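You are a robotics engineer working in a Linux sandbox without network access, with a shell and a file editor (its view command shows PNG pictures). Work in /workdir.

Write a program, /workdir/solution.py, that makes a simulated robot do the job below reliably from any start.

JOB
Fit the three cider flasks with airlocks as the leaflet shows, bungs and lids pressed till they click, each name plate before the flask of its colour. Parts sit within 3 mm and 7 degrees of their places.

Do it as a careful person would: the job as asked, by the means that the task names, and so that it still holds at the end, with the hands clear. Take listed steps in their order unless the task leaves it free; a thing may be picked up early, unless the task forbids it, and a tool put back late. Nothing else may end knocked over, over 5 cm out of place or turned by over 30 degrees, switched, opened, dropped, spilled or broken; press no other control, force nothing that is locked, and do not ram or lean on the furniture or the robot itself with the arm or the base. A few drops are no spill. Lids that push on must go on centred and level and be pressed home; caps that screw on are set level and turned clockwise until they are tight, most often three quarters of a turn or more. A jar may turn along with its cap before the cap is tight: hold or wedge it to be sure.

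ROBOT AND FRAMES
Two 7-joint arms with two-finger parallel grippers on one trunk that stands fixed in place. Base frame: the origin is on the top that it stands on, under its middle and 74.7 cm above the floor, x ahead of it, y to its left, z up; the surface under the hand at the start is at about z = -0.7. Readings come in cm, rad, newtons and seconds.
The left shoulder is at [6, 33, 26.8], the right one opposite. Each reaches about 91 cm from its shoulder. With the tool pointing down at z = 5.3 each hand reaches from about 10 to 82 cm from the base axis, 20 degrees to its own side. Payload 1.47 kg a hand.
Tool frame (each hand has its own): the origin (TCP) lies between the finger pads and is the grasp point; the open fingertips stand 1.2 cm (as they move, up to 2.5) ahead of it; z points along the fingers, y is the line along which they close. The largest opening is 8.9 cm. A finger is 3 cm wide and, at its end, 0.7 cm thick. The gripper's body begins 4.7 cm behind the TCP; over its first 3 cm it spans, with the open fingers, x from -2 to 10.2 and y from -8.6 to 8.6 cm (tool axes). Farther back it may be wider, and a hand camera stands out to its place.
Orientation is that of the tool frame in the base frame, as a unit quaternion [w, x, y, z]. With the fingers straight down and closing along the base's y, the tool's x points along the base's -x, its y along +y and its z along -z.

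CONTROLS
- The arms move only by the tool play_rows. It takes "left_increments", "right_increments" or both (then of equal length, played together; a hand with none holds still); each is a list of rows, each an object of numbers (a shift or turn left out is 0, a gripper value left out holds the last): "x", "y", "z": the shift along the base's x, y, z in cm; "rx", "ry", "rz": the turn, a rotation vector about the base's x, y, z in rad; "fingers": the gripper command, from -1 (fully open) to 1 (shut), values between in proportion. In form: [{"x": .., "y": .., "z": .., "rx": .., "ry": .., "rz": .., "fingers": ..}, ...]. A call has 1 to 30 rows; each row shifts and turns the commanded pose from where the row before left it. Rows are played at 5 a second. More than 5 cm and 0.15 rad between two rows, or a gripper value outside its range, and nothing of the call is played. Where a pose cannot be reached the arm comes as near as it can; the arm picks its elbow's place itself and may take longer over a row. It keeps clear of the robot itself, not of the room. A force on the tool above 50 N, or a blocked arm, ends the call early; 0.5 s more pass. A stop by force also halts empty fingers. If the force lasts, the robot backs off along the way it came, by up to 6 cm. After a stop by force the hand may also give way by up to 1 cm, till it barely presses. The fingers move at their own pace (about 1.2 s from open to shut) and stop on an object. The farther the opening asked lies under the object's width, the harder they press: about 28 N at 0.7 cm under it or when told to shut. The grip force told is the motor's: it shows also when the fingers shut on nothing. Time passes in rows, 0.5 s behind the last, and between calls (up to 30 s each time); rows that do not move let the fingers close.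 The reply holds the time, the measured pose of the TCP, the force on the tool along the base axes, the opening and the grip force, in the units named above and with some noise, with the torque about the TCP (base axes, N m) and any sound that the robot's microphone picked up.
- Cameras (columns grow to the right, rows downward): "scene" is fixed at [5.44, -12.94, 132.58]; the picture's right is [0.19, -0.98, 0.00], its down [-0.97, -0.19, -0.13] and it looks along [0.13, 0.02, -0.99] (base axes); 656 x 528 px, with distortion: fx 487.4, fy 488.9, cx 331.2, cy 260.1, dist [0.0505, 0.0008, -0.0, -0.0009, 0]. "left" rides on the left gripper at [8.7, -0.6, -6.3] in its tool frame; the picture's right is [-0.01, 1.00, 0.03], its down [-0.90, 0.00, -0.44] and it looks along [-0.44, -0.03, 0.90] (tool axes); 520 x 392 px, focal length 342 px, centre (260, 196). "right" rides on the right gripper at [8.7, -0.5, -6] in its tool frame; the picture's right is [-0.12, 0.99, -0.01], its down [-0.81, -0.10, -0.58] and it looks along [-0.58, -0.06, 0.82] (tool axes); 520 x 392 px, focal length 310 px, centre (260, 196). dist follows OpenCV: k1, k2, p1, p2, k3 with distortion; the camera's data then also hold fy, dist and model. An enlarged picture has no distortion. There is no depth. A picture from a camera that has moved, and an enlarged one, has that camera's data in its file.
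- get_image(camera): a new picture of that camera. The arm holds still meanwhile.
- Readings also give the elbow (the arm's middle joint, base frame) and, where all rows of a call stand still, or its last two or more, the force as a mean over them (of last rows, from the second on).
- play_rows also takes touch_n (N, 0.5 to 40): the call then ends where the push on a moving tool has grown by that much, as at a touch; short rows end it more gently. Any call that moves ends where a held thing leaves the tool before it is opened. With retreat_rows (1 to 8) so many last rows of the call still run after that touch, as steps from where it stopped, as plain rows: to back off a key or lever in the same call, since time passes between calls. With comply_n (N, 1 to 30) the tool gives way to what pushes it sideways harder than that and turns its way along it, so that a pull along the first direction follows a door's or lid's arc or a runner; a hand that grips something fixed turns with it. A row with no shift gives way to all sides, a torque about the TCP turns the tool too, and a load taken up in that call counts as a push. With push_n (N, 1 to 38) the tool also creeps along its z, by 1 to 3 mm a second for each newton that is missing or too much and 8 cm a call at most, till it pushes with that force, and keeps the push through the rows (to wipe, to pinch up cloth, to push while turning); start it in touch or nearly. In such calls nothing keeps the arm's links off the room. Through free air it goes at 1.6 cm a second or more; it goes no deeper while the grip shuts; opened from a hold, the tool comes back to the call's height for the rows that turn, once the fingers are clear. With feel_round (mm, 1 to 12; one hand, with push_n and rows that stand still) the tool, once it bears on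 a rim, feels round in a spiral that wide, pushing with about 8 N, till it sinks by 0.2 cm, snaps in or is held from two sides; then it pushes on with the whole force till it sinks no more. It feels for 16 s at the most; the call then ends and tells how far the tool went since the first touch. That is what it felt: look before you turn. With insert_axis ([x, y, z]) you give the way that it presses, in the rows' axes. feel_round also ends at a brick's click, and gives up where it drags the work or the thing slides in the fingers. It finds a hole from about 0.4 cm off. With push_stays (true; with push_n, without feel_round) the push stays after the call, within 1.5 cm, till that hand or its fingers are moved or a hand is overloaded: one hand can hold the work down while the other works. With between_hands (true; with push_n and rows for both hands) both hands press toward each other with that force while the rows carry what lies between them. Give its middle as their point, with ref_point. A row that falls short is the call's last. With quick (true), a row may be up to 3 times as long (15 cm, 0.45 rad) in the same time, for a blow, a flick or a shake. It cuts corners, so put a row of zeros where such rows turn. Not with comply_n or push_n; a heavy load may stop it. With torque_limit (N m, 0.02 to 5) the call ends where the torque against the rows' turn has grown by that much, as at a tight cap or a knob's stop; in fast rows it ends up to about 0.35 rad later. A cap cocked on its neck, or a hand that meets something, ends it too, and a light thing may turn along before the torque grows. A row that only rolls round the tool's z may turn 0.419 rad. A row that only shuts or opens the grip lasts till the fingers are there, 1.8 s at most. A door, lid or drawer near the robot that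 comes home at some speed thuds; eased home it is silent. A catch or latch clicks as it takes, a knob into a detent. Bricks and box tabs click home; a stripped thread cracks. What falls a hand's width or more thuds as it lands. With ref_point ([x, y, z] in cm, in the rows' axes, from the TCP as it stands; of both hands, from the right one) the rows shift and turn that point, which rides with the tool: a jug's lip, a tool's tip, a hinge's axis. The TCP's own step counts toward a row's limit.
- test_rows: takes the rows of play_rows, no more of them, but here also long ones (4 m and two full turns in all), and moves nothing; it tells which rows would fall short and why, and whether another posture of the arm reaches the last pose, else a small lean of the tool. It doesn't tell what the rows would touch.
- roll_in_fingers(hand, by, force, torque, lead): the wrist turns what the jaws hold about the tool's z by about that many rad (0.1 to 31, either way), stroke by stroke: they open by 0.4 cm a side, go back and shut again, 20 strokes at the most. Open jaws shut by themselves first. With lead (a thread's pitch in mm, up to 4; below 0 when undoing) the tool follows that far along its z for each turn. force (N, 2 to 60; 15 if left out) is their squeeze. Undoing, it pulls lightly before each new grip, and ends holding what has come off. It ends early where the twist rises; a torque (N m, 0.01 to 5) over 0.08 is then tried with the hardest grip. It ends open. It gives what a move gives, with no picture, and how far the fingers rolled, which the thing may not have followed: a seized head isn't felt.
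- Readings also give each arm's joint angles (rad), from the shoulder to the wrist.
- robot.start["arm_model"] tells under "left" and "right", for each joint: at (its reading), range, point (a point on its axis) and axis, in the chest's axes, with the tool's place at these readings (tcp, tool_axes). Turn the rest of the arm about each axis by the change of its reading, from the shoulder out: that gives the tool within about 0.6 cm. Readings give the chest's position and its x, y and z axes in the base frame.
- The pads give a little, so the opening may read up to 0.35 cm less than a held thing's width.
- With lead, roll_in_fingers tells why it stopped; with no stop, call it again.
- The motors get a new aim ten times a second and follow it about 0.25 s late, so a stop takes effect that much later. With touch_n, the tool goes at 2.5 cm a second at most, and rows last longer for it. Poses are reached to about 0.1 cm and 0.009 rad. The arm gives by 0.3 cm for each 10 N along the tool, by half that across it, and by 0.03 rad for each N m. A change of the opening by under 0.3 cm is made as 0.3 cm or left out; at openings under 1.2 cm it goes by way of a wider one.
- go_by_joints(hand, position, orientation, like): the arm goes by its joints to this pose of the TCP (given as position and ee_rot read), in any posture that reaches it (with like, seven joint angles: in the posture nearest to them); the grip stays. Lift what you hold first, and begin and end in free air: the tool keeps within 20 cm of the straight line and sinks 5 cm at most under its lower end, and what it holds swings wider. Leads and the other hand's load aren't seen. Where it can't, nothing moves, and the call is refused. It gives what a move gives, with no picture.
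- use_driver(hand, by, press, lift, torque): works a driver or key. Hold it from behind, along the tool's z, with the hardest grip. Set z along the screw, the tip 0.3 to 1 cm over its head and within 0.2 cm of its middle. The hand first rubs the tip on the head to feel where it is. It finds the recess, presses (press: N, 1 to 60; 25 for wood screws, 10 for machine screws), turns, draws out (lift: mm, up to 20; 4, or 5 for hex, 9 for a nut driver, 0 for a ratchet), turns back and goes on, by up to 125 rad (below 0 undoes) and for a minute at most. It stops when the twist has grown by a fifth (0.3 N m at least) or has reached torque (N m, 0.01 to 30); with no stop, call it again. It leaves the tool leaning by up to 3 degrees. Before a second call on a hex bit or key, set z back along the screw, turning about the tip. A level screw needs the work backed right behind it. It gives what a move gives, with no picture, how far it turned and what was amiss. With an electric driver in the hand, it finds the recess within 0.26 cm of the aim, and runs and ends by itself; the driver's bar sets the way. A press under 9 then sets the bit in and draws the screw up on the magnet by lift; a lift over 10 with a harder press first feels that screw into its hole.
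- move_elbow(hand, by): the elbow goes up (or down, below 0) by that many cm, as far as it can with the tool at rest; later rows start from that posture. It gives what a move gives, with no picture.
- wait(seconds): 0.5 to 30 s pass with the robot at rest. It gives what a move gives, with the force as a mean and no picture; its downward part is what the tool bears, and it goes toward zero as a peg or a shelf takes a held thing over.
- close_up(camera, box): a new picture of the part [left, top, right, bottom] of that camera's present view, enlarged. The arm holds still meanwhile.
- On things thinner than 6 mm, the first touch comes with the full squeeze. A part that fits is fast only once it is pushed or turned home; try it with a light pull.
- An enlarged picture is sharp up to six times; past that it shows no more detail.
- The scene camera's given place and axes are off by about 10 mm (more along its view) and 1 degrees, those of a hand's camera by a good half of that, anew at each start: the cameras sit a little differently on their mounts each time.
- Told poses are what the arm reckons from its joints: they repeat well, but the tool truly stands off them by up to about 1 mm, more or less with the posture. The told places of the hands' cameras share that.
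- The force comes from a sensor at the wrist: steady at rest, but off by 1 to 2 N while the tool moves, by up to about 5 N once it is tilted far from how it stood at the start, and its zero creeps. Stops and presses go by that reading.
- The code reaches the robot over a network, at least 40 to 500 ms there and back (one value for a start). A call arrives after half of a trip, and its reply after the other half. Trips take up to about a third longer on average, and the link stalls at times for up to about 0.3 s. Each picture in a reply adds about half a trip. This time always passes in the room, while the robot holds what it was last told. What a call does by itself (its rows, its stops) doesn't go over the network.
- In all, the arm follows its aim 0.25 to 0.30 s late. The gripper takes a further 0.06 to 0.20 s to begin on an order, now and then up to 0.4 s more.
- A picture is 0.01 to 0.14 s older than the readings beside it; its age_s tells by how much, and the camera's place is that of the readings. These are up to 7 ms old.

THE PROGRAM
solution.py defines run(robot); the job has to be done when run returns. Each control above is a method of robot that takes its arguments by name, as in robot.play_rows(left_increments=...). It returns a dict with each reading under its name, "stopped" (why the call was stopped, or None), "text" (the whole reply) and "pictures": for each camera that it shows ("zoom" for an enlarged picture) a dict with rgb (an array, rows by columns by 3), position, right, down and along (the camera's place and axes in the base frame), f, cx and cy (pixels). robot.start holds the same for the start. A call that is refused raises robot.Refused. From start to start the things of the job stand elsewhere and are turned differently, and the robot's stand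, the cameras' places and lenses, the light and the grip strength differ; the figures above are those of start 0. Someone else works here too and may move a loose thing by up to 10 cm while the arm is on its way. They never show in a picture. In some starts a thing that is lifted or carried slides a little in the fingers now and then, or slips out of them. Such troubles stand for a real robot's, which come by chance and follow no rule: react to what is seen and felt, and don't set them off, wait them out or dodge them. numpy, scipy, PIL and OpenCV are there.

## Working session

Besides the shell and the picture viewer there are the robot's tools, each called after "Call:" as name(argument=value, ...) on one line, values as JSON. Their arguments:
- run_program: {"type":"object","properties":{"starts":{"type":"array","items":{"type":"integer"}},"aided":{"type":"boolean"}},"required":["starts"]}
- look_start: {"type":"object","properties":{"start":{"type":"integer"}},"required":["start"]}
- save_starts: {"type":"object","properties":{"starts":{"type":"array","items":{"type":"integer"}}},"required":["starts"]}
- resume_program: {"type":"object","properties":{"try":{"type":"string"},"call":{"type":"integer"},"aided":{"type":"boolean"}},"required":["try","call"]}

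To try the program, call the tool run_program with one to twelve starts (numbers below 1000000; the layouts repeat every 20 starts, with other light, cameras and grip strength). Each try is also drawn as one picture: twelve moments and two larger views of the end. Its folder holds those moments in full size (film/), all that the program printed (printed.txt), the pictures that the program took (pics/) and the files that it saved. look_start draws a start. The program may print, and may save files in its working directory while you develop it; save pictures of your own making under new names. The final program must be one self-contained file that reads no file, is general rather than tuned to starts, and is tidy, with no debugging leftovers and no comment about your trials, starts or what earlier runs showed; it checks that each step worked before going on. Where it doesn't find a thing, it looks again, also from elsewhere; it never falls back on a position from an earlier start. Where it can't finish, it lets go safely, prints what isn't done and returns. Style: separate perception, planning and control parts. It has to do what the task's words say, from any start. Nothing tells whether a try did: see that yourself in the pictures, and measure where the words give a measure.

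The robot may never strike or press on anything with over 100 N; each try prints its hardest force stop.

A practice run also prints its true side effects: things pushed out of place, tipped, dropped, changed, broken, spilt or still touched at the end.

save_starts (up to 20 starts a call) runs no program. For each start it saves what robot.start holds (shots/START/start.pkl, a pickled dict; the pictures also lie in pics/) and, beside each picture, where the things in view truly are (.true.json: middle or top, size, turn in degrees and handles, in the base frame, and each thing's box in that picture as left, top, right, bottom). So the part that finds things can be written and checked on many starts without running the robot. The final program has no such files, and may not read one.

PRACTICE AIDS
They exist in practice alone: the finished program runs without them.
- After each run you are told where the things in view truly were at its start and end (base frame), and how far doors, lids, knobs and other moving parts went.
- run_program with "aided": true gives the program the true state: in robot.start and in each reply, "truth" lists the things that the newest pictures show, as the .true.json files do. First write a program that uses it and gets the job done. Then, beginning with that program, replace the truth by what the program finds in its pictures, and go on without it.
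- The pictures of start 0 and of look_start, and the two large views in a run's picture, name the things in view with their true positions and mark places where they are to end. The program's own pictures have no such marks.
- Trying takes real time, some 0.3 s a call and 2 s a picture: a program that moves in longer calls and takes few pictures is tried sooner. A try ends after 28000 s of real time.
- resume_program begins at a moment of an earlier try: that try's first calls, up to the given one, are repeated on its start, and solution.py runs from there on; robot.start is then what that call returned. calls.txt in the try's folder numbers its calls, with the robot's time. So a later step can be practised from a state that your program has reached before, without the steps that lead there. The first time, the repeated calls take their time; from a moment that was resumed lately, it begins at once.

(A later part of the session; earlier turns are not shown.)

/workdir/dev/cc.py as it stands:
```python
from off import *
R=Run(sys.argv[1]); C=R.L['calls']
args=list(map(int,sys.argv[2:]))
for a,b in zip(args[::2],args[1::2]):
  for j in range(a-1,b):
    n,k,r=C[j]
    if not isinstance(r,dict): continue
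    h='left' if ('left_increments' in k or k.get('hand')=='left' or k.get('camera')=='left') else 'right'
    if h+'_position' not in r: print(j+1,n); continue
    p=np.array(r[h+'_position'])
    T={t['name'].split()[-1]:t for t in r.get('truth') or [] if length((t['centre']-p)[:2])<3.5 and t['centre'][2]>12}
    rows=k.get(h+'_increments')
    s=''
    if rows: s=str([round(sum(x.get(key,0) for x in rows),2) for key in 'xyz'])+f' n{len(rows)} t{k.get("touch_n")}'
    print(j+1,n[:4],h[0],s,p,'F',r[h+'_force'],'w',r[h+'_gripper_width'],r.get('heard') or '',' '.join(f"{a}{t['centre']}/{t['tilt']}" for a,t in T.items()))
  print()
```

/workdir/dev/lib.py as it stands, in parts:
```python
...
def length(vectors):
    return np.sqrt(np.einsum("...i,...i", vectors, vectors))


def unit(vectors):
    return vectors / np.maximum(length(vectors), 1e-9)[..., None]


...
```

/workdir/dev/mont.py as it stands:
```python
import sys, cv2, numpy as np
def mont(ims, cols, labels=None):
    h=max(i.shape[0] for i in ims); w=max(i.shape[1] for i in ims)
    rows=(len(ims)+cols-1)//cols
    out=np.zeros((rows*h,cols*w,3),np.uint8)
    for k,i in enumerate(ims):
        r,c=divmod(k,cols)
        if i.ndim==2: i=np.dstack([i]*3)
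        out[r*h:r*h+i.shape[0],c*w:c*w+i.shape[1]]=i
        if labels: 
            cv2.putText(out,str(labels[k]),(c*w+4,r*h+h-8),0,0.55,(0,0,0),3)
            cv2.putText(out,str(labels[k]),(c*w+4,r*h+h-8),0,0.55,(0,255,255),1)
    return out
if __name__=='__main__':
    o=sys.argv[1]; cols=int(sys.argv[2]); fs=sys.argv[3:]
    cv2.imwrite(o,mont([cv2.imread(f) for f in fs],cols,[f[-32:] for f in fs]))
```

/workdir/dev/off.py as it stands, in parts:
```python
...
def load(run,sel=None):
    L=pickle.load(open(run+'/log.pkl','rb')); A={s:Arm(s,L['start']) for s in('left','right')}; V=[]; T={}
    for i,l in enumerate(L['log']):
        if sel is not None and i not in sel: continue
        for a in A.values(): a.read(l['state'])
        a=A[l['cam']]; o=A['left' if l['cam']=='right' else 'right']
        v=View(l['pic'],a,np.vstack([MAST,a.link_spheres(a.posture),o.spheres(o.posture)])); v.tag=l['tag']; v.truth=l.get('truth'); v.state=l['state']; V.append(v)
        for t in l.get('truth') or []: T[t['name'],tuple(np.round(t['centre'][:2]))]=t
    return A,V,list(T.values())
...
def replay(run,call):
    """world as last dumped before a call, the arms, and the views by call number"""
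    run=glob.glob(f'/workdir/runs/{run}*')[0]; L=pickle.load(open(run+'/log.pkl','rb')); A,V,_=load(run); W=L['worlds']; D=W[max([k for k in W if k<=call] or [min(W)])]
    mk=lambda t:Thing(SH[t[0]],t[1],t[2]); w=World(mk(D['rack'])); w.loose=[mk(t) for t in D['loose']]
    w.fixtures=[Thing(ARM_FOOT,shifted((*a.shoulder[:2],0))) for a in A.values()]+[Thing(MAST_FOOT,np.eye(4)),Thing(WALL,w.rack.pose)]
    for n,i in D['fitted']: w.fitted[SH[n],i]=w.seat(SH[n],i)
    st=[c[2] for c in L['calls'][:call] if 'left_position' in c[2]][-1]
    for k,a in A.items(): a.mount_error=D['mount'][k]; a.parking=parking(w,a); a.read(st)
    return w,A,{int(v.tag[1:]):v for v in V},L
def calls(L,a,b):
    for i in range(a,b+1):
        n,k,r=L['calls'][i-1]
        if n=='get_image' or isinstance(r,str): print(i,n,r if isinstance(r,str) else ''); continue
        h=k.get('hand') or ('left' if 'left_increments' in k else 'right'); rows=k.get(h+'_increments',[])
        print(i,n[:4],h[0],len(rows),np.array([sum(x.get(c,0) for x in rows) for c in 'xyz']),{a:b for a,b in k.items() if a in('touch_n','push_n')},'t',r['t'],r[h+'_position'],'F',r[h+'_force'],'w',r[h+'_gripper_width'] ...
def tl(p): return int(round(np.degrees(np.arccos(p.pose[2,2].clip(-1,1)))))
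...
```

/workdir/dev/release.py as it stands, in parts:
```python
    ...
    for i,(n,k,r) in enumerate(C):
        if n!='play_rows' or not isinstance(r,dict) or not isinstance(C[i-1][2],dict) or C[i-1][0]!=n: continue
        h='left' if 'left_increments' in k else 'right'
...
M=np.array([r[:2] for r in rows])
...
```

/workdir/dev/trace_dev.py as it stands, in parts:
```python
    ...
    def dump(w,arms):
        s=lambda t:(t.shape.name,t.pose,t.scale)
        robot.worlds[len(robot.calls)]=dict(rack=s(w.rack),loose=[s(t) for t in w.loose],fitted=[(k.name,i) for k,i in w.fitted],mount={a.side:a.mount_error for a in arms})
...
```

```bash
cd /workdir/dev; python liddrop.py 039 041 042 043 044 045 046 051 054 2>&1 > ../tmp/lids.txt; wc -l ../tmp/lids.txt; grep -v "shift \[.0.00 .0.00\]" ../tmp/lids.txt; python cc.py 054_start221 476 491; cat x_drop.py
```

```text
134 ../tmp/lids.txt
120 495 r s1.07 t +0 w4.10 lid [+0.13 +0.07] 1 fall 0.7 bell [+0.09 -0.03] shift [+0.13 +0.06] 0 end [+0.22 +0.03]
122 541 r s0.98 t+13 w3.92 lid [+0.02 +0.01] 2 fall 1.0 bell [-0.16 -0.16] shift [+0.09 +0.03] 0 end [-0.09 -0.03]
128 416 r s0.97 t-14 w4.17 lid [-0.01 +0.01] 0 fall 0.6 bell [+0.19 +0.11] shift [-0.06 -0.08] 0 end [+0.06 +0.08]
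125 511 r s1.03 t-15 w4.23 lid [+0.04 +0.05] 0 fall 0.9 bell [+0.00 +0.00] shift [-0.08 +0.06] 0 end [-0.08 +0.06]
121 456 l s0.92 t +0 w4.25 lid [+0.16 +0.04] 0 fall 0.9 bell [+0.09 +0.05] shift [+0.22 +0.01] 4 end [+0.34 +0.20]
129 525 r s1.08 t +0 w4.38 lid [+0.14 +0.02] 0 fall 0.9 bell [+0.06 +0.08] shift [+0.08 -0.06] 0 end [+0.06 +0.08]
132 617 l s0.94 t+15 w3.98 lid [+0.02 +0.00] 1 fall 0.9 bell [+0.05 -0.09] shift [+0.09 +0.05] 0 end [+0.09 +0.05]
136 579 r s1.00 t-14 w4.03 lid [+0.10 -0.02] 0 fall 0.9 bell [+0.10 -0.02] shift [+0.10 -0.02] 0 end [+0.29 -0.06]
136 612 l s1.00 t+15 w4.22 lid [+0.11 +0.04] 0 fall 0.8 bell [+0.13 -0.06] shift [+0.09 +0.03] 0 end [+0.22 -0.03]
123 379 l s0.96 t+15 w4.22 lid [+0.04 -0.02] 0 fall 0.8 bell [+0.02 -0.10] shift [+0.20 +0.03] 0 end [+0.20 +0.03]
123 452 r s0.96 t +0 w4.43 lid [-0.00 -0.01] 0 fall 0.9 bell [+0.00 +0.00] shift [-0.08 +0.06] 0 end [-0.02 +0.14]
126 419 r s0.93 t +0 w3.95 lid [+0.04 +0.01] 1 fall 0.9 bell [+0.00 +0.00] shift [-0.20 -0.30] 1 end [-0.11 -0.26]
134 473 r s1.00 t +0 w4.40 lid [+0.02 -0.01] 1 fall 0.5 bell [+0.00 +0.00] shift [-0.09 -0.04] 0 end [-0.04 +0.09]
130 536 l s0.92 t+15 w4.04 lid [+0.01 +0.01] 0 fall 0.7 bell [+0.03 +0.10] shift [+0.03 +0.10] 0 end [+0.03 +0.10]
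137 595 r s0.97 t -9 w3.94 lid [-0.06 +0.03] 0 fall 0.6 bell [+0.00 +0.00] shift [+0.04 -0.36] 0 end [+0.04 -0.36]
138 425 l s0.97 t +0 w4.31 lid [+0.07 +0.02] 0 fall 0.5 bell [-0.04 +0.09] shift [+0.08 -0.18] 0 end [+0.08 -0.18]
138 459 r s0.97 t +0 w4.39 lid [-0.03 +0.07] 0 fall 0.5 bell [-0.01 +0.10] shift [-0.13 +0.18] 0 end [-0.13 +0.18]
t81 414 l s0.92 t +0 w4.44 lid [+0.04 +0.06] 0 fall 0.5 bell [+0.09 -0.05] shift [-0.09 +0.05] 0 end [+0.00 +0.00]
t81 501 l s0.92 t +0 w4.37 lid [+0.08 +0.00] 0 fall 0.5 bell [+0.10 +0.10] shift [-0.10 -0.00] 0 end [+0.10 +0.10]
t92 473 r s0.94 t +0 w4.16 lid [+0.02 -0.02] 0 fall 0.7 bell [+0.00 +0.00] shift [+0.02 -0.10] 0 end [+0.04 -0.20]
202 433 l s0.97 t+15 w4.06 lid [+0.12 +0.02] 0 fall 0.7
202 509 r s0.97 t+15 w4.16 lid [-0.00 -0.00] 0 fall 0.7 bell [-0.03 +0.09] shift [+0.03 -0.09] 0 end [+0.00 +0.00]
210 478 l s0.93 t +0 w4.09 lid [+0.22 +0.01] 1 fall 0.7 bell [+0.09 +0.05] shift [+0.14 -0.04] 0 end [+0.17 +0.10]
211 551 l s1.01 t-14 w4.06 lid [+0.04 -0.07] 0 fall 0.6 bell [+0.00 +0.00] shift [+0.09 +0.05] 0 end [-0.09 -0.05]
212 745 r s0.94 t +0 w4.24 lid [+0.08 +0.01] 0 fall 0.7 bell [+0.08 +0.12] shift [+0.10 +0.02] 0 end [+0.17 +0.14]
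213 412 l s1.05 t +0 w4.47 lid [-0.02 -0.02] 0 fall 0.7 bell [-0.08 -0.06] shift [+0.08 +0.06] 0 end [-0.06 +0.08]
215 433 r s1.05 t+14 w4.13 lid [+0.13 -0.14] 0 fall 0.7 bell [+0.13 -0.06] shift [+0.17 -0.15] 0 end [+0.30 -0.21]
219 488 r s1.01 t+14 w3.97 lid [-0.08 -0.04] 2 fall 0.5 bell [-0.08 -0.06] shift [-0.06 +0.08] 0 end [-0.06 +0.08]
221 484 l s0.92 t +0 w4.24 lid [+0.02 +0.01] 0 fall 0.6 bell [+0.00 +0.00] shift [+0.27 +0.08] 5 end [+0.41 +0.12]
228 512 l s0.96 t +0 w4.07 lid [+0.01 +0.00] 1 fall 0.6 bell [+0.05 +0.08] shift [-0.05 -0.08] 0 end [+0.08 -0.05]
235 501 r s1.04 t+14 w4.22 lid [-0.02 +0.02] 0 fall 0.6 bell [+0.00 +0.00] shift [+0.14 +0.02] 0 end [+0.22 -0.04]
238 455 r s0.96 t +0 w4.46 lid [-0.02 +0.00] 0 fall 0.7 bell [+0.10 +0.01] shift [-0.10 -0.01] 0 end [+0.01 -0.10]
476 get_image
477 play l [-0.01, 0.08, 0.22] n1 tNone [56.73 28.52 27.44] F [-0.5, 0.8, -0.2] w 3.92  bell[56.7, 28.4, 20.4]/0 cup[56.7, 28.4, 18.2]/0 bung[56.7, 28.4, 15.6]/0 lid[56.7, 28.4, 24.8]/0
478 play l [-0.0, -0.01, -2.12] n6 t4.0 [56.74 28.54 25.34] F [-0.5, 0.6, -0.1] w 3.92  bell[56.7, 28.4, 20.4]/0 cup[56.7, 28.4, 18.2]/0 bung[56.7, 28.4, 15.6]/0 lid[56.7, 28.4, 22.7]/0
479 play l [-0.01, -0.02, 0.03] n1 tNone [56.72 28.54 25.45] F [-0.4, 0.6, -0.1] w 3.92  bell[56.7, 28.4, 20.4]/0 cup[56.7, 28.4, 18.2]/0 bung[56.7, 28.4, 15.6]/0 lid[56.7, 28.4, 22.8]/0
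480 play l [0.0, -0.02, -0.03] n1 tNone [56.76 28.54 25.33] F [-0.5, 0.6, -0.2] w 3.92  bell[56.7, 28.4, 20.4]/0 cup[56.7, 28.4, 18.2]/0 bung[56.7, 28.4, 15.6]/0 lid[56.7, 28.4, 22.7]/0
481 play l [-0.02, -0.02, -0.05] n1 tNone [56.75 28.54 25.34] F [-0.5, 0.7, -0.3] w 3.92  bell[56.7, 28.4, 20.4]/0 cup[56.7, 28.4, 18.2]/0 bung[56.7, 28.4, 15.6]/0 lid[56.7, 28.4, 22.7]/0
482 play l [-0.01, -0.02, -0.05] n1 tNone [56.75 28.51 25.25] F [-0.5, 0.6, -0.4] w 3.92  bell[56.7, 28.4, 20.4]/0 cup[56.7, 28.4, 18.2]/0 bung[56.7, 28.4, 15.6]/0 lid[56.7, 28.4, 22.6]/0
483 play l [0.0, 0.0, 0.0] n1 tNone [56.75 28.51 25.25] F [-0.5, 0.6, -0.3] w 3.92  bell[56.7, 28.4, 20.4]/0 cup[56.7, 28.4, 18.2]/0 bung[56.7, 28.4, 15.6]/0 lid[56.7, 28.4, 22.6]/0
484 play l [0, 0, 0] n2 tNone [56.76 28.44 25.25] F [-0.5, 0.6, -0.3] w 4.64  bell[56.9, 28.2, 20.4]/5 cup[56.7, 28.4, 18.2]/0 bung[56.7, 28.4, 15.6]/0 lid[56.7, 28.4, 22.0]/0
485 play l [0.0, 0.0, 1.49] n1 tNone [56.69 28.43 26.71] F [-0.4, 0.7, -0.1] w 4.64  bell[56.9, 28.2, 20.4]/3 cup[56.7, 28.4, 18.2]/0 bung[56.7, 28.4, 15.6]/0 lid[56.7, 28.4, 22.0]/0
486 play l [0, 0, 0] n2 tNone [56.68 28.44 26.71] F [-0.5, 0.8, -0.1] w 1.52  bell[56.9, 28.1, 20.4]/1 cup[56.7, 28.4, 18.2]/0 bung[56.7, 28.4, 15.6]/0 lid[56.7, 28.4, 22.0]/0
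487 play l [0.06, -0.05, 0.03] n1 tNone [56.77 28.46 26.84] F [-0.6, 0.7, -0.1] w 1.52  bell[56.9, 28.1, 20.4]/2 cup[56.7, 28.4, 18.2]/0 bung[56.7, 28.4, 15.6]/0 lid[56.7, 28.4, 22.0]/0
488 play l [0.0, 0.0, -5.7] n23 t40 [56.85 28.51 25.44] F [-1.6, 1.1, 3.5] w 1.21 snap bell[57.0, 28.1, 20.4]/2 cup[56.7, 28.4, 18.2]/0 bung[56.7, 28.4, 15.6]/0 lid[56.7, 28.4, 21.8]/0
489 play l [-0.08, -0.05, 1.4] n1 tNone [56.65 28.4  26.66] F [-0.5, 0.6, -0.2] w 1.52  bell[57.0, 28.1, 20.4]/1 cup[56.7, 28.4, 18.2]/0 bung[56.7, 28.4, 15.6]/0 lid[56.7, 28.4, 21.8]/0
490 play l [0.04, 0.03, 0.05] n1 tNone [56.75 28.43 26.73] F [-0.4, 0.5, -0.1] w 1.52  bell[57.0, 28.1, 20.4]/1 cup[56.7, 28.4, 18.2]/0 bung[56.7, 28.4, 15.6]/0 lid[56.7, 28.4, 21.8]/0
491 play l [-0.11, -0.04, 7.86] n3 tNone [56.59 28.37 34.51] F [-0.5, 0.4, -0.3] w 1.52  bell[57.0, 28.1, 20.4]/1 cup[56.7, 28.4, 18.2]/0 bung[56.7, 28.4, 15.6]/0 lid[56.7, 28.4, 21.8]/0

def run(robot):
    import sys,io,contextlib; sys.path.insert(0,'/workdir/dev')
    from rec import Rec, watchdog
    import trace_dev
    watchdog(900); robot=Rec(robot); G=dict(globals()); G['Driver']=type('D',(Driver,),{}); trace_dev.install(G,robot)
    np.set_printoptions(formatter={'float':lambda x:'%+.2f'%x})
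    job=Job(robot); job.scout.survey(); d,w=job.driver,job.world; arm=d.arms[0]
    i=min(range(3),key=lambda i:length(w.seat(LID,i).middle-arm.tool[:3,3])); seat=w.seat(LID,i)
    T=lambda:{t['name'].split()[-1]:t for t in robot.last.get('truth') or [] if length((t['centre']-seat.middle)[:2])<3.5 and t['centre'][2]>12}
    def show(): return ' '.join(f"{k}{np.round(np.subtract(T()[k]['centre'],(35,10.2,0)),1).tolist()[:2+(k=='lid')]}/{T()[k]['tilt']}" for k in ('bell','lid','cup') if k in T()).replace(',','').replace('0.0','0')
    d.move(arm,shifted(.6*Z)@arm.tool); d.look(arm); d.play(arm,[{}])
    arm.load=replace(seat,pose=inverse(arm.tool)@shifted(T()['lid']['centre']-seat.middle)@seat.pose)
    def aim():
        view=d.look(arm); held=find_held(replace(arm.load,pose=view.tool@arm.load.pose),view); arm.load=replace(held,pose=inverse(view.tool)@held.pose)
        return rack_offset(view,w,held)@seat.pose@inverse(arm.load.pose)
    def centre(goal):
        for n in range(14):
            e=carried(goal,arm.load.pose[:3,3])-carried(arm.tool,arm.load.pose[:3,3])
            if length(e[:2])<.02+.002*n and abs(e[2])<.1: break
            d.play(arm,[dict(zip('xyz',(.5*e+.04*(-1)**(n//2)*Z).tolist()))])
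        return n,-e
    def sweep(goal):
        d.move(arm,shifted(1.05*Z)@goal,.5); a=np.arange(14)*np.pi/6; r=.92
        P=np.array([(0,0),(r/2,0),*np.c_[r*np.cos(a),r*np.sin(a)],(r/2,0),(0,0)]); d.play(arm,[dict(x=float(x),y=float(y)) for x,y in np.diff(P,axis=0)])
    try:
        goal=aim()
        for o in TRIALS:
            g=shifted((*o,H))@goal; d.move(arm,g,.4); n,e=centre(g); print(o,n,e,show(),end=' -> ')
            load,arm.load=arm.load,None; op=arm.opening; d.set_fingers(arm,op+.8); print(show(),end=' -> ')
            d.move(arm,shifted(.05*Z)@goal,.4); d.set_fingers(arm,3.0); arm.load=load; print(show(),arm.opening,flush=True)
            d.move(arm,shifted(1.05*Z)@goal,.4)
            b=T().get('bell')
            if not b or length(np.subtract(b['centre'],T()['cup']['centre'])[:2])>.15: sweep(goal)
            d.move(arm,shifted(2.4*Z)@goal,.5); goal=aim()
        g=shifted((0,0,H))@goal; d.move(arm,g,.4); n,e=centre(g); print(n,e,show(),end=' -> '); arm.load=None; d.set_fingers(arm,5.2); print(show())
        d.move(arm,shifted((.15,.1,2.6))@goal); d.set_fingers(arm,1.5); print(show()); d.sink(arm,shifted(Z)@goal,4); print(show(),arm.tool[:3,3]); d.sink(arm,arm.tool,40); print(show(),arm.tool[:3,3]); d.move(arm,shifted(3*Z)@arm.tool); print(show())
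    finally: robot.save()
H=.9
TRIALS=[(0,0),(.06,0),(-.06,0),(0,.06),(0,-.06),(0,0),(.12,0),(-.12,0),(0,.12),(0,-.12)]
```

```bash
cd /workdir/dev; cat release.py | head -30; cat > t9.py <<'E'
from off import *
np.set_printoptions(formatter={'float':lambda x:'%+.2f'%x})
out=[]
for run in sys.argv[1:]:
  for d in sorted(glob.glob(f'/workdir/runs/{run}*')):
    try: L=pickle.load(open(d+'/log.pkl','rb'))
    except Exception: continue
    C=L['calls']
    for i,(n,k,r) in enumerate(C):
        if n!='play_rows' or not isinstance(r,dict) or not isinstance(C[i-1][2],dict): continue
        h='left' if 'left_increments' in k else 'right'
        if 'fingers' not in k[h+'_increments'][0]: continue
        p=np.array(r[h+'_position'])
        def tr(j): return {t['name'].split()[-1]:t for t in C[j][2].get('truth') or [] if length((t['centre']-p)[:2])<3 and t['centre'][2]>12}
        a,b=tr(i-1),tr(i)
        if 'lid' not in a or 'cup' not in a or 'bell' not in a or C[i-1][2][h+'_gripper_force']<5: continue
        w,x,y,z=r[h+'_ee_rot']; M=Rotation.from_quat([x,y,z,w]).as_matrix(); yy=unit(M[:,1]*(1,1,0)); xx=np.cross(yy,-Z); A=np.array([xx,yy,Z]).T
        j0=max(j for j in range(i) if C[j][0]=='get_image')+1
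        rel=np.mean([np.subtract(tr(j)['lid']['centre'],C[j][2][h+'_position']) for j in range(j0,i)],0)
        S=lambda u,v:(np.subtract(u['centre'],v['centre'])@A)[:2]
        e=tr(min(i+5,len(C)-1)); s=L['worlds'][max(L['worlds'])]['rack'][2]
        out.append(dict(run=d[-12:],call=i+1,s=s,off=((rel+C[i-1][2][h+'_position']-a['cup']['centre'])@A)[:2],tcp=((p-C[i-1][2][h+'_position'])@A),shift=S(b['bell'],a['bell']),end=S(e['bell'],e['cup']) if 'bell' in e else np.zeros(2),
          fall=a['lid']['centre'][2]-b['lid']['centre'][2],lidmove=S(b['lid'],a['lid']),cupmove=S(b['cup'],a['cup']),dyaw=[b[x]['yaw']-a[x]['yaw'] for x in('lid','cup','bell')],ryaw=(a['lid']['yaw']-a['cup']['yaw'])%360,byaw=(a['bell']['yaw']-a['cup']['yaw'])%360,tilts=[a[x]['tilt'] for x in('lid','cup','bell')],w=C[i-1][2][h+'_gripper_width']/s))
pickle.dump(out,open('/workdir/data/lidstats.pkl','wb'))
for o in sorted(out,key=lambda o:-length(o['shift']))[:60]:
    print(o['run'],'s%.2f'%o['s'],'off',o['off'],'tcp',o['tcp'],'shift',o['shift'],'fall%.1f'%o['fall'],'lid',o['lidmove'],'cup',o['cupmove'],np.int32(o['dyaw']).tolist(),int(o['ryaw']%30),o['tilts'])
print(np.percentile([length(o['tcp'][:2]) for o in out],[25,50,75,90,95]))
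E
python t9.py 039 041 042 043 044 045 046 051 054
```

```text
"""tool motion while a centred part is let go, against the bell's true shift"""
from off import *
np.set_printoptions(formatter={'float':lambda x:'%+.2f'%x}); rows=[]
for run in sys.argv[1:]:
  for d in sorted(glob.glob(f'/workdir/runs/{run}*/log.pkl')):
    C=pickle.load(open(d,'rb'))['calls']
    for i,(n,k,r) in enumerate(C):
        if n!='play_rows' or not isinstance(r,dict) or not isinstance(C[i-1][2],dict) or C[i-1][0]!=n: continue
        h='left' if 'left_increments' in k else 'right'
        if 'fingers' not in k[h+'_increments'][-1]: continue
        p=np.array(r[h+'_position'])
        def tr(j): return {t['name'].split()[-1]:t for t in C[j][2].get('truth') or [] if length((t['centre']-p)[:2])<3 and t['centre'][2]>12}
        a,b=tr(i-1),tr(i)
        if not {'lid','cup','bell'}<=set(a) or C[i-1][2][h+'_gripper_force']<5 or r[h+'_gripper_force']>5: continue
        m=p-C[i-1][2][h+'_position']; s=np.subtract(b['bell']['centre'],a['bell']['centre'])[:2]
        rows.append((length(m[:2]),length(s),d.split('start')[1][:3],i+1,m,s,np.int32(np.round(1000*np.subtract(r[h+'_joint angles'],C[i-1][2][h+'_joint angles']))),'fall %.1f'%(a['lid']['centre'][2]-b['lid']['centre'][2])))
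rows.sort(key=lambda r:-r[0])
for r in rows:
    if r[0]>.06 or r[1]>.15: print(*r[2:])
M=np.array([r[:2] for r in rows])
for lo,hi in((0,.03),(.03,.06),(.06,.09),(.09,1)): m=(M[:,0]>=lo)&(M[:,0]<hi); print(lo,m.sum(),'rms shift %.3f'%np.sqrt((M[m,1]**2).mean()))
045_start137 s0.97 off [-0.06 +0.03] tcp [+0.06 -0.13 -0.01] shift [+0.04 -0.36] fall0.6 lid [+0.00 +0.00] cup [+0.00 +0.00] [2, 1, 0] 29 [0, 0, 0]
043_start126 s0.93 off [+0.04 +0.01] tcp [+0.00 -0.01 +0.00] shift [-0.20 -0.30] fall0.9 lid [+0.00 +0.00] cup [-0.09 -0.04] [1, 0, -1] 18 [1, 0, 0]
054_start221 s0.92 off [+0.02 +0.01] tcp [+0.04 +0.06 +0.00] shift [+0.27 +0.08] fall0.6 lid [+0.00 +0.00] cup [+0.00 +0.00] [2, 0, 0] 21 [0, 0, 0]
051_start215 s1.05 off [+0.13 -0.14] tcp [-0.01 -0.00 +0.00] shift [+0.17 -0.15] fall0.7 lid [-0.13 +0.06] cup [+0.04 -0.09] [0, 0, 0] 29 [0, 0, 0]
042_start121 s0.92 off [+0.16 +0.04] tcp [+0.00 +0.00 +0.00] shift [+0.22 +0.01] fall0.9 lid [-0.05 +0.09] cup [+0.00 +0.00] [-1, 1, 0] 13 [0, 0, 0]
045_start138 s0.97 off [-0.03 +0.07] tcp [-0.01 +0.01 -0.01] shift [-0.13 +0.18] fall0.5 lid [+0.01 -0.10] cup [+0.00 +0.00] [-1, 1, 0] 0 [0, 0, 0]
045_start138 s0.97 off [+0.07 +0.02] tcp [-0.02 -0.09 -0.01] shift [+0.08 -0.18] fall0.5 lid [-0.13 +0.05] cup [+0.00 +0.00] [1, 0, 0] 1 [0, 0, 0]
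043_start123 s0.96 off [+0.04 -0.02] tcp [+0.01 +0.01 +0.01] shift [+0.20 +0.03] fall0.8 lid [+0.00 +0.00] cup [+0.00 +0.00] [-3, 0, 0] 11 [0, 0, 0]
039_start120 s1.07 off [+0.13 +0.07] tcp [+0.00 +0.00 +0.00] shift [+0.13 +0.06] fall0.7 lid [+0.00 +0.00] cup [+0.09 -0.03] [0, 0, 0] 0 [1, 0, 0]
051_start210 s0.93 off [+0.22 +0.01] tcp [+0.00 +0.00 +0.00] shift [+0.14 -0.04] fall0.7 lid [-0.22 -0.01] cup [+0.00 +0.00] [-1, 1, 0] 2 [1, 0, 0]
054_start235 s1.04 off [-0.02 +0.02] tcp [+0.00 +0.00 -0.01] shift [+0.14 +0.02] fall0.6 lid [-0.08 +0.06] cup [-0.08 +0.06] [0, 0, 0] 21 [0, 0, 0]
039_start122 s0.98 off [+0.02 +0.01] tcp [+0.00 +0.00 -0.01] shift [+0.09 +0.03] fall1.0 lid [+0.00 +0.00] cup [+0.00 +0.00] [0, 0, 0] 28 [2, 0, 0]
042_start136 s1.00 off [+0.10 -0.02] tcp [+0.00 +0.01 +0.00] shift [+0.10 -0.02] fall0.9 lid [-0.10 +0.02] cup [+0.00 +0.00] [0, 0, 0] 12 [0, 0, 0]
039_start128 s0.97 off [-0.01 +0.01] tcp [+0.01 -0.01 +0.01] shift [-0.06 -0.08] fall0.6 lid [+0.14 +0.03] cup [+0.00 +0.00] [1, 1, 0] 3 [0, 0, 0]
041_start125 s1.03 off [+0.04 +0.05] tcp [+0.00 +0.00 +0.00] shift [-0.08 +0.06] fall0.9 lid [+0.00 +0.00] cup [+0.00 +0.00] [0, 0, 0] 11 [0, 0, 0]
042_start132 s0.94 off [+0.02 +0.00] tcp [+0.00 +0.00 -0.01] shift [+0.09 +0.05] fall0.9 lid [+0.00 +0.00] cup [+0.00 +0.00] [0, 0, 0] 17 [1, 0, 0]
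044_start134 s1.00 off [+0.02 -0.01] tcp [+0.00 +0.00 -0.02] shift [-0.09 -0.04] fall0.5 lid [+0.00 +0.00] cup [+0.00 +0.00] [1, 0, 0] 1 [1, 0, 0]
/046_start81 s0.92 off [+0.08 +0.00] tcp [+0.00 +0.00 +0.00] shift [-0.10 -0.00] fall0.5 lid [-0.10 -0.00] cup [+0.00 +0.00] [2, 0, 0] 20 [0, 0, 0]
051_start213 s1.05 off [-0.02 -0.02] tcp [+0.00 +0.00 +0.00] shift [+0.08 +0.06] fall0.7 lid [-0.03 -0.14] cup [+0.00 +0.00] [0, 0, 0] 18 [0, 0, 0]
051_start202 s0.97 off [-0.00 -0.00] tcp [+0.00 +0.00 +0.00] shift [+0.03 -0.09] fall0.7 lid [-0.09 -0.03] cup [+0.00 +0.00] [0, 0, 0] 0 [0, 0, 0]
051_start212 s0.94 off [+0.08 +0.01] tcp [-0.01 -0.00 -0.01] shift [+0.10 +0.02] fall0.7 lid [-0.10 -0.02] cup [+0.00 +0.00] [0, 0, 0] 4 [0, 0, 0]
045_start130 s0.92 off [+0.01 +0.01] tcp [+0.00 +0.00 +0.00] shift [+0.03 +0.10] fall0.7 lid [+0.00 +0.00] cup [+0.00 +0.00] [0, 0, 0] 21 [0, 0, 0]
051_start211 s1.01 off [+0.04 -0.07] tcp [+0.00 +0.00 +0.00] shift [+0.09 +0.05] fall0.6 lid [-0.05 +0.09] cup [+0.00 +0.00] [-1, 0, 0] 8 [0, 0, 0]
042_start129 s1.08 off [+0.14 +0.02] tcp [+0.08 -0.08 +0.02] shift [+0.08 -0.06] fall0.9 lid [-0.14 -0.01] cup [+0.00 +0.00] [0, 0, 0] 6 [0, 0, 0]
054_start228 s0.96 off [+0.01 +0.00] tcp [+0.00 +0.00 -0.01] shift [-0.05 -0.08] fall0.6 lid [+0.00 +0.00] cup [+0.00 +0.00] [-1, 0, 0] 3 [1, 0, 0]
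042_start136 s1.00 off [+0.11 +0.04] tcp [-0.00 +0.01 -0.01] shift [+0.09 +0.03] fall0.8 lid [-0.09 -0.03] cup [+0.00 +0.00] [2, 0, 0] 14 [0, 0, 0]
051_start219 s1.01 off [-0.08 -0.04] tcp [+0.00 +0.00 +0.00] shift [-0.06 +0.08] fall0.5 lid [+0.08 +0.06] cup [+0.00 +0.00] [-2, 0, 0] 6 [2, 0, 0]
/046_start92 s0.94 off [+0.02 -0.02] tcp [+0.00 -0.01 +0.00] shift [+0.02 -0.10] fall0.7 lid [+0.00 +0.00] cup [+0.00 +0.00] [0, 0, 0] 5 [0, 0, 0]
054_start238 s0.96 off [-0.02 +0.00] tcp [+0.00 +0.00 +0.00] shift [-0.10 -0.01] fall0.7 lid [-0.01 +0.10] cup [+0.00 +0.00] [-1, 0, 0] 29 [0, 0, 0]
043_start123 s0.96 off [-0.00 -0.01] tcp [+0.00 +0.00 -0.01] shift [-0.08 +0.06] fall0.9 lid [+0.00 +0.00] cup [+0.00 +0.00] [0, 0, 0] 17 [0, 0, 0]
/046_start81 s0.92 off [+0.04 +0.06] tcp [-0.02 -0.12 +0.00] shift [-0.09 +0.05] fall0.5 lid [+0.09 -0.05] cup [+0.00 +0.00] [-1, 0, 0] 25 [0, 0, 0]
039_start120 s1.07 off [+0.11 +0.02] tcp [+0.00 +0.00 +0.00] shift [+0.00 +0.00] fall0.8 lid [+0.00 +0.00] cup [+0.10 +0.02] [1, 0, 0] 1 [0, 0, 0]
039_start120 s1.07 off [+0.01 +0.01] tcp [-0.00 +0.01 -0.01] shift [+0.00 +0.00] fall0.9 lid [+0.04 -0.09] cup [+0.04 -0.09] [0, 0, 0] 1 [1, 0, 0]
039_start122 s0.98 off [-0.04 +0.03] tcp [-0.04 -0.00 +0.03] shift [+0.00 +0.00] fall0.9 lid [+0.00 +0.00] cup [+0.00 +0.00] [0, 0, 0] 29 [0, 0, 0]
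039_start122 s0.98 off [+0.07 -0.04] tcp [+0.00 +0.00 +0.00] shift [+0.00 +0.00] fall0.9 lid [-0.06 +0.08] cup [+0.00 +0.00] [0, 0, 0] 11 [0, 0, 0]
039_start128 s0.97 off [+0.09 -0.03] tcp [-0.01 -0.01 -0.01] shift [+0.00 +0.00] fall0.6 lid [-0.03 +0.14] cup [+0.00 +0.00] [0, 0, 0] 1 [0, 0, 0]
039_start128 s0.97 off [-0.00 +0.01] tcp [-0.02 +0.07 -0.03] shift [+0.00 +0.00] fall0.5 lid [+0.08 +0.07] cup [+0.00 +0.00] [0, 0, 0] 5 [0, 0, 0]
041_start125 s1.03 off [+0.08 -0.06] tcp [+0.00 +0.00 +0.00] shift [+0.00 +0.00] fall0.9 lid [-0.11 +0.09] cup [+0.00 +0.00] [0, 0, 0] 26 [0, 0, 0]
041_start125 s1.03 off [-0.01 +0.00] tcp [+0.01 -0.01 +0.00] shift [+0.00 +0.00] fall1.0 lid [-0.06 +0.08] cup [+0.00 +0.00] [0, 0, 0] 16 [0, 0, 0]
042_start121 s0.92 off [+0.20 +0.02] tcp [-0.04 -0.00 -0.01] shift [+0.00 +0.00] fall1.0 lid [-0.22 -0.02] cup [+0.00 +0.00] [-1, 0, 0] 25 [0, 0, 0]
042_start129 s1.08 off [+0.10 +0.01] tcp [+0.00 +0.00 -0.01] shift [+0.00 +0.00] fall0.9 lid [-0.09 -0.03] cup [+0.00 +0.00] [2, 0, 0] 6 [0, 0, 0]
042_start129 s1.08 off [+0.11 -0.01] tcp [+0.01 +0.01 +0.11] shift [+0.00 +0.00] fall0.9 lid [-0.10 -0.01] cup [+0.00 +0.00] [0, 0, 0] 19 [0, 0, 0]
042_start132 s0.94 off [+0.01 +0.06] tcp [+0.01 -0.01 +0.01] shift [+0.00 +0.00] fall0.8 lid [+0.00 +0.00] cup [+0.00 +0.00] [-1, 0, 0] 6 [0, 0, 0]
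042_start132 s0.94 off [-0.11 -0.07] tcp [-0.01 +0.00 -0.01] shift [+0.00 +0.00] fall0.7 lid [+0.10 +0.10] cup [+0.00 +0.00] [1, 0, 0] 7 [0, 0, 0]
042_start136 s1.00 off [+0.08 +0.04] tcp [+0.00 +0.00 +0.00] shift [+0.00 +0.00] fall0.8 lid [-0.06 -0.08] cup [+0.00 +0.00] [0, 0, 0] 10 [0, 0, 0]
043_start123 s0.96 off [+0.02 +0.01] tcp [-0.01 +0.00 +0.10] shift [+0.00 +0.00] fall0.8 lid [-0.05 -0.13] cup [+0.00 +0.00] [1, 0, 0] 16 [0, 0, 0]
043_start124 s1.01 off [+0.04 +0.08] tcp [+0.00 +0.00 +0.00] shift [+0.00 +0.00] fall0.8 lid [+0.00 +0.00] cup [+0.00 +0.00] [0, 0, 0] 9 [0, 0, 0]
043_start124 s1.01 off [+0.01 +0.09] tcp [+0.04 -0.08 -0.03] shift [+0.00 +0.00] fall0.7 lid [-0.03 -0.14] cup [+0.00 +0.00] [0, 0, 0] 0 [0, 0, 0]
043_start124 s1.01 off [-0.03 -0.07] tcp [+0.03 +0.03 +0.00] shift [+0.00 +0.00] fall0.8 lid [+0.02 +0.10] cup [+0.00 +0.00] [-2, 0, 0] 9 [0, 0, 0]
043_start126 s0.93 off [+0.08 -0.12] tcp [-0.02 -0.02 +0.00] shift [+0.00 +0.00] fall0.8 lid [-0.09 +0.11] cup [+0.00 +0.00] [1, 0, 0] 5 [1, 0, 0]
043_start126 s0.93 off [-0.01 -0.01] tcp [+0.00 +0.00 +0.02] shift [+0.00 +0.00] fall0.8 lid [+0.00 +0.00] cup [+0.00 +0.00] [-1, 0, 0] 21 [1, 0, 0]
043_start127 s0.93 off [+0.03 +0.03] tcp [-0.01 -0.01 -0.02] shift [+0.00 +0.00] fall0.7 lid [+0.00 +0.00] cup [+0.00 +0.00] [0, 0, 0] 11 [0, 0, 0]
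043_start127 s0.93 off [+0.05 -0.07] tcp [+0.00 +0.00 -0.01] shift [+0.00 +0.00] fall0.7 lid [-0.07 +0.07] cup [+0.00 +0.00] [0, 0, 0] 25 [0, 0, 0]
043_start127 s0.93 off [-0.02 -0.08] tcp [-0.00 +0.08 -0.02] shift [+0.00 +0.00] fall0.9 lid [+0.01 +0.10] cup [+0.00 +0.00] [0, 0, 0] 1 [0, 0, 0]
044_start133 s1.04 off [-0.00 -0.00] tcp [-0.02 +0.01 -0.02] shift [+0.00 +0.00] fall0.6 lid [+0.00 +0.00] cup [+0.00 +0.00] [0, 0, 0] 5 [0, 0, 0]
044_start133 s1.04 off [+0.03 -0.04] tcp [+0.02 +0.01 +0.00] shift [+0.00 +0.00] fall0.7 lid [+0.00 +0.00] cup [+0.00 +0.00] [1, 0, 0] 2 [0, 0, 0]
044_start133 s1.04 off [-0.02 +0.00] tcp [+0.00 +0.00 -0.02] shift [+0.00 +0.00] fall0.5 lid [+0.00 +0.00] cup [+0.00 +0.00] [-1, 0, 0] 28 [1, 0, 0]
045_start130 s0.92 off [-0.01 -0.01] tcp [+0.01 +0.02 +0.07] shift [+0.00 +0.00] fall0.5 lid [+0.00 +0.00] cup [+0.00 +0.00] [1, 0, 0] 15 [0, 0, 0]
045_start130 s0.92 off [+0.12 +0.07] tcp [-0.01 -0.03 +0.03] shift [+0.00 +0.00] fall0.7 lid [-0.09 -0.05] cup [+0.00 +0.00] [-3, 0, 0] 8 [0, 0, 0]
045_start131 s1.01 off [-0.00 -0.00] tcp [-0.01 +0.03 +0.04] shift [+0.00 +0.00] fall0.5 lid [-0.05 +0.09] cup [+0.00 +0.00] [-2, 0, 0] 13 [0, 0, 0]
[+0.00 +0.00 +0.01 +0.07 +0.09]
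```

```bash
cd /workdir/dev; cat > t9.py <<'E'
from off import *
np.set_printoptions(formatter={'float':lambda x:'%+.2f'%x})
Q=0.002342
rows=[]
for run in sys.argv[1:]:
  for d in sorted(glob.glob(f'/workdir/runs/{run}*')):
    try: L=pickle.load(open(d+'/log.pkl','rb'))
    except Exception: continue
    C=L['calls']
    for i,(n,k,r) in enumerate(C):
        if n!='play_rows' or not isinstance(r,dict) or not isinstance(C[i-1][2],dict) or C[i-1][0]!=n: continue
        h='left' if 'left_increments' in k else 'right'
        if h+'_increments' not in C[i-1][1]: continue
        R_=k[h+'_increments']; P=C[i-1][1][h+'_increments']
        still=lambda R_:all(abs(x.get(c,0))<1e-9 for x in R_ for c in('x','y','z','rx','ry','rz'))
        if not still(R_) or 'push_n' in k or len(P)!=1 or 'rx' in P[0]: continue
        rows.append(dict(run=d[-3:],call=i+1,h=h,fing='fingers' in R_[0],prev_still=still(P),q0=np.array(C[i-1][2][h+'_joint angles']),q1=np.array(r[h+'_joint angles']),m=np.subtract(r[h+'_position'],C[i-1][2][h+'_position']),
           hist=[np.array(C[j][2][h+'_joint angles']) for j in range(i-6,i) if isinstance(C[j][2],dict) and h+'_joint angles' in C[j][2]]))
pickle.dump(rows,open('/workdir/data/jumps.pkl','wb'))
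for f in (0,1):
    M=np.array([length(r['m'][:2]) for r in rows if r['fing']==f]); print(f,len(M),[(M>t).mean().round(3) for t in(.03,.05,.07,.1)])
for r in rows:
    if length(r['m'][:2])>.05: print(r['run'],r['call'],r['h'],r['fing'],r['prev_still'],r['m'],np.int32(np.round(1000*(r['q1']-r['q0']))),(r['q0']/Q+.5)%1-.5)
A=np.array([r['q0'] for r in rows])
for j in range(7):
    qs=np.linspace(.0022,.0025,30001); z=np.exp(2j*np.pi*A[:,j]/qs[:,None]).mean(1); b=np.argmax(abs(z)); print(j,qs[b],abs(z[b]).round(2),np.angle(z[b]).round(2))
E
python t9.py 046 051 054
```

```text
0 148 [np.float64(0.041), np.float64(0.02), np.float64(0.007), np.float64(0.0)]
1 162 [np.float64(0.154), np.float64(0.13), np.float64(0.105), np.float64(0.049)]
t81 414 left True True [+0.04 +0.11 +0.00] [ 0  0 -2  0  0  0 -1] [-0.03 -0.14 -0.09 -0.30 +0.01 +0.17 +0.26]
t92 323 right True True [-0.04 -0.09 -0.02] [ 0 -2 -2  2 -2  0 -1] [-0.03 +0.05 +0.13 +0.13 +0.13 -0.02 +0.15]
201 433 left True True [-0.11 -0.06 -0.01] [ 2 -4  0  2  0  0  2] [+0.07 -0.16 -0.19 -0.14 +0.15 +0.02 +0.13]
201 530 right False False [-0.02 +0.05 +0.08] [ 0  0  0 -2  0  4  2] [+0.02 +0.11 -0.21 -0.34 +0.17 +0.10 +0.00]
202 329 right True True [-0.10 +0.02 -0.03] [ 0 -3  0  2  0  1  0] [-0.21 +0.19 +0.12 -0.26 +0.17 -0.35 +0.02]
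202 368 right True True [-0.11 +0.04 -0.02] [ 1 -2  2  1  0  0  4] [-0.26 +0.05 -0.11 -0.33 +0.02 -0.28 +0.29]
211 382 right True True [+0.00 +0.06 +0.06] [  7   7  -2 -12  -7  12   7] [-0.01 -0.02 -0.13 -0.05 +0.15 -0.13 -0.05]
211 439 left True True [-0.05 +0.03 +0.00] [ 0 -1  0  2  0  0  0] [+0.02 +0.29 +0.24 -0.03 -0.15 +0.05 -0.01]
211 523 left True True [+0.02 +0.09 +0.01] [-1 -2  0  1  0 -1 -2] [+0.22 -0.21 -0.04 -0.33 +0.00 +0.13 -0.22]
212 551 right True True [-0.04 +0.07 -0.08] [ 2  0  2  4  1 -2  2] [-0.02 -0.08 -0.01 +0.13 -0.16 -0.17 +0.15]
212 655 right True True [-0.08 -0.02 +0.01] [ 0 -4  0  2  0  0 -2] [-0.28 -0.09 -0.03 -0.14 +0.26 -0.18 -0.07]
213 453 left True True [-0.09 -0.05 -0.01] [ 0 -3  0  2  2  0  0] [+0.19 +0.15 -0.13 -0.09 -0.13 -0.33 -0.10]
215 400 right True True [+0.02 -0.10 +0.11] [-2  0 -2 -3 -1  4 -2] [-0.26 -0.11 -0.11 +0.06 +0.15 -0.06 -0.16]
219 524 right True True [+0.04 +0.03 -0.10] [ 0  8 -2 -4  0  5 -1] [+0.14 -0.11 -0.13 -0.22 -0.28 -0.08 +0.30]
220 468 right True True [+0.00 +0.10 +0.00] [ 0  2  0 -2  1  0  1] [-0.12 +0.17 -0.04 -0.16 -0.16 +0.16 -0.22]
220 565 right True True [-0.08 +0.01 -0.01] [ 2 -4  2  4  0  0  2] [+0.01 -0.13 +0.10 +0.15 -0.15 +0.14 +0.20]
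220 606 right True True [+0.00 -0.09 -0.01] [ 0  0  0  0  0  0 -2] [+0.25 +0.04 +0.01 +0.01 +0.28 -0.04 -0.04]
221 395 left True True [+0.00 +0.05 +0.00] [ 2  0  0 -2 -7  2  3] [+0.17 +0.10 -0.17 -0.09 -0.15 +0.01 -0.02]
221 452 left True True [+0.00 -0.07 -0.02] [ 0 -2  2  4 -2 -7  3] [+0.12 +0.13 +0.19 +0.15 +0.02 +0.16 -0.18]
221 484 left True True [+0.01 -0.07 +0.00] [ 0  0  0  0  0  0 11] [+0.15 -0.04 +0.15 -0.19 -0.01 -0.18 +0.10]
228 461 right False False [+0.05 -0.06 -0.01] [-1  0 -2  1  0  0 -1] [+0.13 +0.20 -0.19 -0.27 +0.13 -0.33 +0.33]
234 394 right True True [+0.05 +0.09 -0.01] [ 1  4  1 -1  0 -2  1] [-0.19 +0.18 -0.27 +0.12 -0.13 +0.01 -0.14]
235 399 right True True [-0.07 +0.10 -0.02] [2 0 2 0 2 0 3] [+0.21 -0.09 +0.27 +0.00 +0.27 +0.10 +0.04]
235 429 right False False [+0.06 +0.02 +0.01] [ 0  4  2 -2  0  0  0] [-0.11 +0.32 +0.01 -0.36 +0.01 +0.06 -0.08]
0 0.00234191 0.54 -0.03
1 0.00234196 0.55 0.06
2 0.00234124 0.54 0.06
3 0.00234199 0.56 -0.67
4 0.00234109 0.51 0.02
5 0.00234089 0.56 1.17
6 0.00234156 0.56 -0.14
```

```bash
cd /workdir/dev; cat > t9.py <<'E'
from off import *
np.set_printoptions(formatter={'float':lambda x:'%+.2f'%x})
rows=[]
def rot(q): w,x,y,z=q; return Rotation.from_quat([x,y,z,w])
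for run in sys.argv[1:]:
  for d in sorted(glob.glob(f'/workdir/runs/{run}*')):
    try: L=pickle.load(open(d+'/log.pkl','rb'))
    except Exception: continue
    C=L['calls']; cmd={}
    for i,(n,k,r) in enumerate(C):
        if not isinstance(r,dict): continue
        if n=='go_by_joints': cmd[k['hand']]=[np.array(k['position']),rot(k['orientation']),[]]
        if n!='play_rows': continue
        h='left' if 'left_increments' in k else 'right'
        if h not in cmd: continue
        R_=k[h+'_increments']
        for x in R_:
            cmd[h][0]=cmd[h][0]+[x.get(c,0) for c in 'xyz']; cmd[h][1]=Rotation.from_rotvec([x.get(c,0) for c in ('rx','ry','rz')])*cmd[h][1]
        cmd[h][2].append((i+1,len(R_),r['t'],np.array(r[h+'_position'])-cmd[h][0],100*(rot(r[h+'_ee_rot'])*cmd[h][1].inv()).as_rotvec(),np.array(r[h+'_joint angles'])))
        if 'fingers' in R_[0] and C[i-1][0]==n and len(C[i-1][1].get(h+'_increments',[]))==1 and 'rx' not in C[i-1][1][h+'_increments'][0]:
            rows.append((d[-3:],list(cmd[h][2])))
pickle.dump(rows,open('/workdir/data/jumps.pkl','wb'))
c=0
for d,H in rows:
    if length((H[-1][3]-H[-2][3])[:2])>.06 and c<9:
        c+=1; print(d)
        for a,b in list(zip(H,H[1:]))[-7:]: print('  ',b[0],b[1],'%.1f'%(b[2]-a[2]),b[3],b[4],np.int32(np.round(1000*(b[5]-a[5]))))
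E
python t9.py 054
```

```text
220
   461 2 1.3 [+0.01 -0.03 -0.02] [+0.16 +0.11 +0.15] [  -4  -18   -2  157    7 -142  -14]
   463 1 1.3 [-0.02 -0.01 -0.00] [+0.05 +0.34 +0.58] [ 2  4  2 -8  0  7  2]
   464 12 3.2 [+0.01 +0.06 +0.15] [+0.06 -0.32 +0.17] [  -5   -2    7  130   -3 -138   11]
   465 1 0.9 [+0.01 -0.01 +0.03] [+0.06 -0.32 +0.17] [ 0 -2  0  6  0 -1 -2]
   466 1 0.9 [+0.01 -0.00 +0.06] [+0.06 -0.32 +0.17] [ 0  0  0 -2  0  1  2]
   467 1 1.0 [+0.01 -0.01 +0.05] [+0.06 -0.32 +0.17] [0 0 0 0 0 0 0]
   468 2 1.3 [+0.01 +0.09 +0.05] [+0.06 -0.32 +0.17] [ 0  2  0 -2  1  0  1]
220
   559 1 1.0 [-0.02 +0.07 -0.01] [+0.24 -0.34 -0.02] [0 0 0 0 0 0 0]
   560 1 0.9 [+0.08 -0.05 +0.05] [+0.24 -0.34 -0.02] [-2  0 -4  0 -2  0 -3]
   561 1 1.0 [-0.02 +0.01 -0.01] [+0.24 -0.34 -0.02] [ 2  0  4  6  2 -3  3]
   562 1 0.9 [+0.04 +0.02 +0.03] [+0.24 -0.34 -0.02] [-2  2 -2 -6  0  3 -2]
   563 1 1.0 [+0.06 +0.02 -0.01] [+0.24 -0.34 -0.02] [0 0 0 0 0 0 0]
   564 1 0.9 [+0.06 +0.02 -0.01] [+0.24 -0.34 -0.02] [0 0 0 0 0 0 0]
   565 2 1.4 [-0.02 +0.03 -0.02] [+0.24 -0.34 -0.02] [ 2 -4  2  4  0  0  2]
220
   600 1 0.9 [-0.04 +0.06 +0.02] [-0.10 +0.03 +0.08] [0 0 0 0 0 0 0]
   601 1 1.0 [+0.05 +0.09 -0.03] [-0.10 +0.03 +0.08] [ 0  4  0 -3  2  0  0]
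   602 1 1.1 [+0.10 -0.01 +0.02] [-0.06 -0.16 +0.08] [ 0  0 -2 -2 -2  4 -2]
   603 1 0.9 [+0.02 +0.06 -0.01] [-0.10 +0.03 +0.08] [ 2 -4  2  5  0 -4  2]
   604 1 0.9 [+0.00 +0.07 +0.03] [-0.10 +0.03 +0.08] [-2  0 -2  0  0  0  0]
   605 1 1.0 [+0.00 +0.07 +0.03] [-0.10 +0.03 +0.08] [0 0 0 0 0 0 0]
   606 2 1.5 [+0.00 -0.02 +0.02] [-0.10 +0.03 +0.08] [ 0  0  0  0  0  0 -2]
221
   446 1 1.3 [+0.02 -0.00 -0.09] [-0.21 +0.24 -0.42] [ 0  2  1 -2 -9  5 -3]
   447 5 1.7 [+0.08 -0.09 -0.07] [+0.02 +0.57 -0.26] [ -2  16   2  40   0 -56  10]
   448 1 0.9 [+0.11 -0.02 -0.05] [+0.02 +0.57 -0.26] [ 0 -2 -2  2  0  0 -3]
   449 1 0.9 [+0.11 -0.01 +0.04] [+0.02 +0.57 -0.26] [ 0 -2  0 -2  0  4  2]
   450 1 1.0 [+0.08 -0.02 -0.02] [+0.02 +0.57 -0.26] [ 0  0  0  5  0 -6  0]
   451 1 0.8 [+0.09 -0.01 -0.01] [+0.02 +0.57 -0.26] [0 0 0 0 0 0 0]
   452 2 1.6 [+0.09 -0.08 -0.03] [+0.06 -0.06 -0.27] [ 0 -2  2  4 -2 -7  3]
221
   478 6 2.6 [-0.00 -0.00 +0.01] [-0.27 -0.04 -0.37] [  0   9   0  49   0 -57   0]
   479 1 0.9 [-0.01 +0.01 +0.09] [-0.27 -0.04 -0.37] [ 0  0  0 -2  0  3  0]
   480 1 0.9 [+0.03 +0.03 -0.01] [-0.27 -0.04 -0.37] [ 0  0  0  2  0 -3  0]
   481 1 1.0 [+0.03 +0.05 +0.05] [-0.27 -0.04 -0.37] [0 0 0 0 0 0 0]
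   482 1 0.9 [+0.05 +0.03 +0.01] [-0.27 -0.04 -0.37] [ 0  2  0  2  0 -2  0]
   483 1 0.9 [+0.05 +0.03 +0.01] [-0.27 -0.04 -0.37] [0 0 0 0 0 0 0]
   484 2 1.3 [+0.06 -0.04 +0.01] [-0.27 -0.04 +0.46] [ 0  0  0  0  0  0 11]
234
   388 1 1.1 [-0.01 +0.03 +0.04] [-0.10 -0.15 -0.11] [0 0 0 0 0 0 0]
   389 1 1.0 [-0.03 +0.02 +0.02] [-0.10 -0.15 -0.11] [0 0 0 0 0 0 0]
   390 1 1.0 [+0.03 -0.07 +0.07] [-0.10 -0.15 -0.11] [ 0  4 -2 -1  0  0 -2]
   391 1 1.1 [-0.03 -0.02 +0.03] [-0.10 -0.15 -0.11] [ 0 -2  2  5  0 -3  2]
   392 1 1.0 [-0.05 -0.03 +0.05] [-0.10 -0.15 -0.11] [ 0 -2  0 -4  0  3  0]
   393 1 1.0 [-0.05 -0.03 +0.04] [-0.10 -0.15 -0.11] [0 0 0 0 0 0 0]
   394 2 1.4 [+0.00 +0.06 +0.03] [-0.10 -0.15 -0.11] [ 1  4  1 -1  0 -2  1]
235
   393 1 0.9 [+0.01 +0.05 -0.06] [+0.19 +0.05 +0.50] [ 0  4  2  0  0 -5  1]
   394 1 0.8 [+0.05 -0.02 -0.03] [+0.19 +0.05 +0.50] [-2  0 -2 -4 -2  3 -3]
   395 1 0.9 [+0.08 +0.06 +0.02] [+0.19 +0.05 +0.50] [ 2  2  2 -3  2  2  2]
   396 1 0.9 [+0.07 -0.03 -0.01] [+0.34 +0.18 +0.37] [-2 -2 -2  5 -2 -2 -2]
   397 1 0.9 [+0.07 -0.04 +0.02] [+0.34 +0.18 +0.50] [0 0 0 0 0 0 0]
   398 1 0.9 [+0.07 -0.04 +0.02] [+0.34 +0.18 +0.50] [0 0 0 0 0 0 0]
   399 2 1.5 [+0.00 +0.06 +0.00] [+0.34 +0.18 +0.50] [2 0 2 0 2 0 3]
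```

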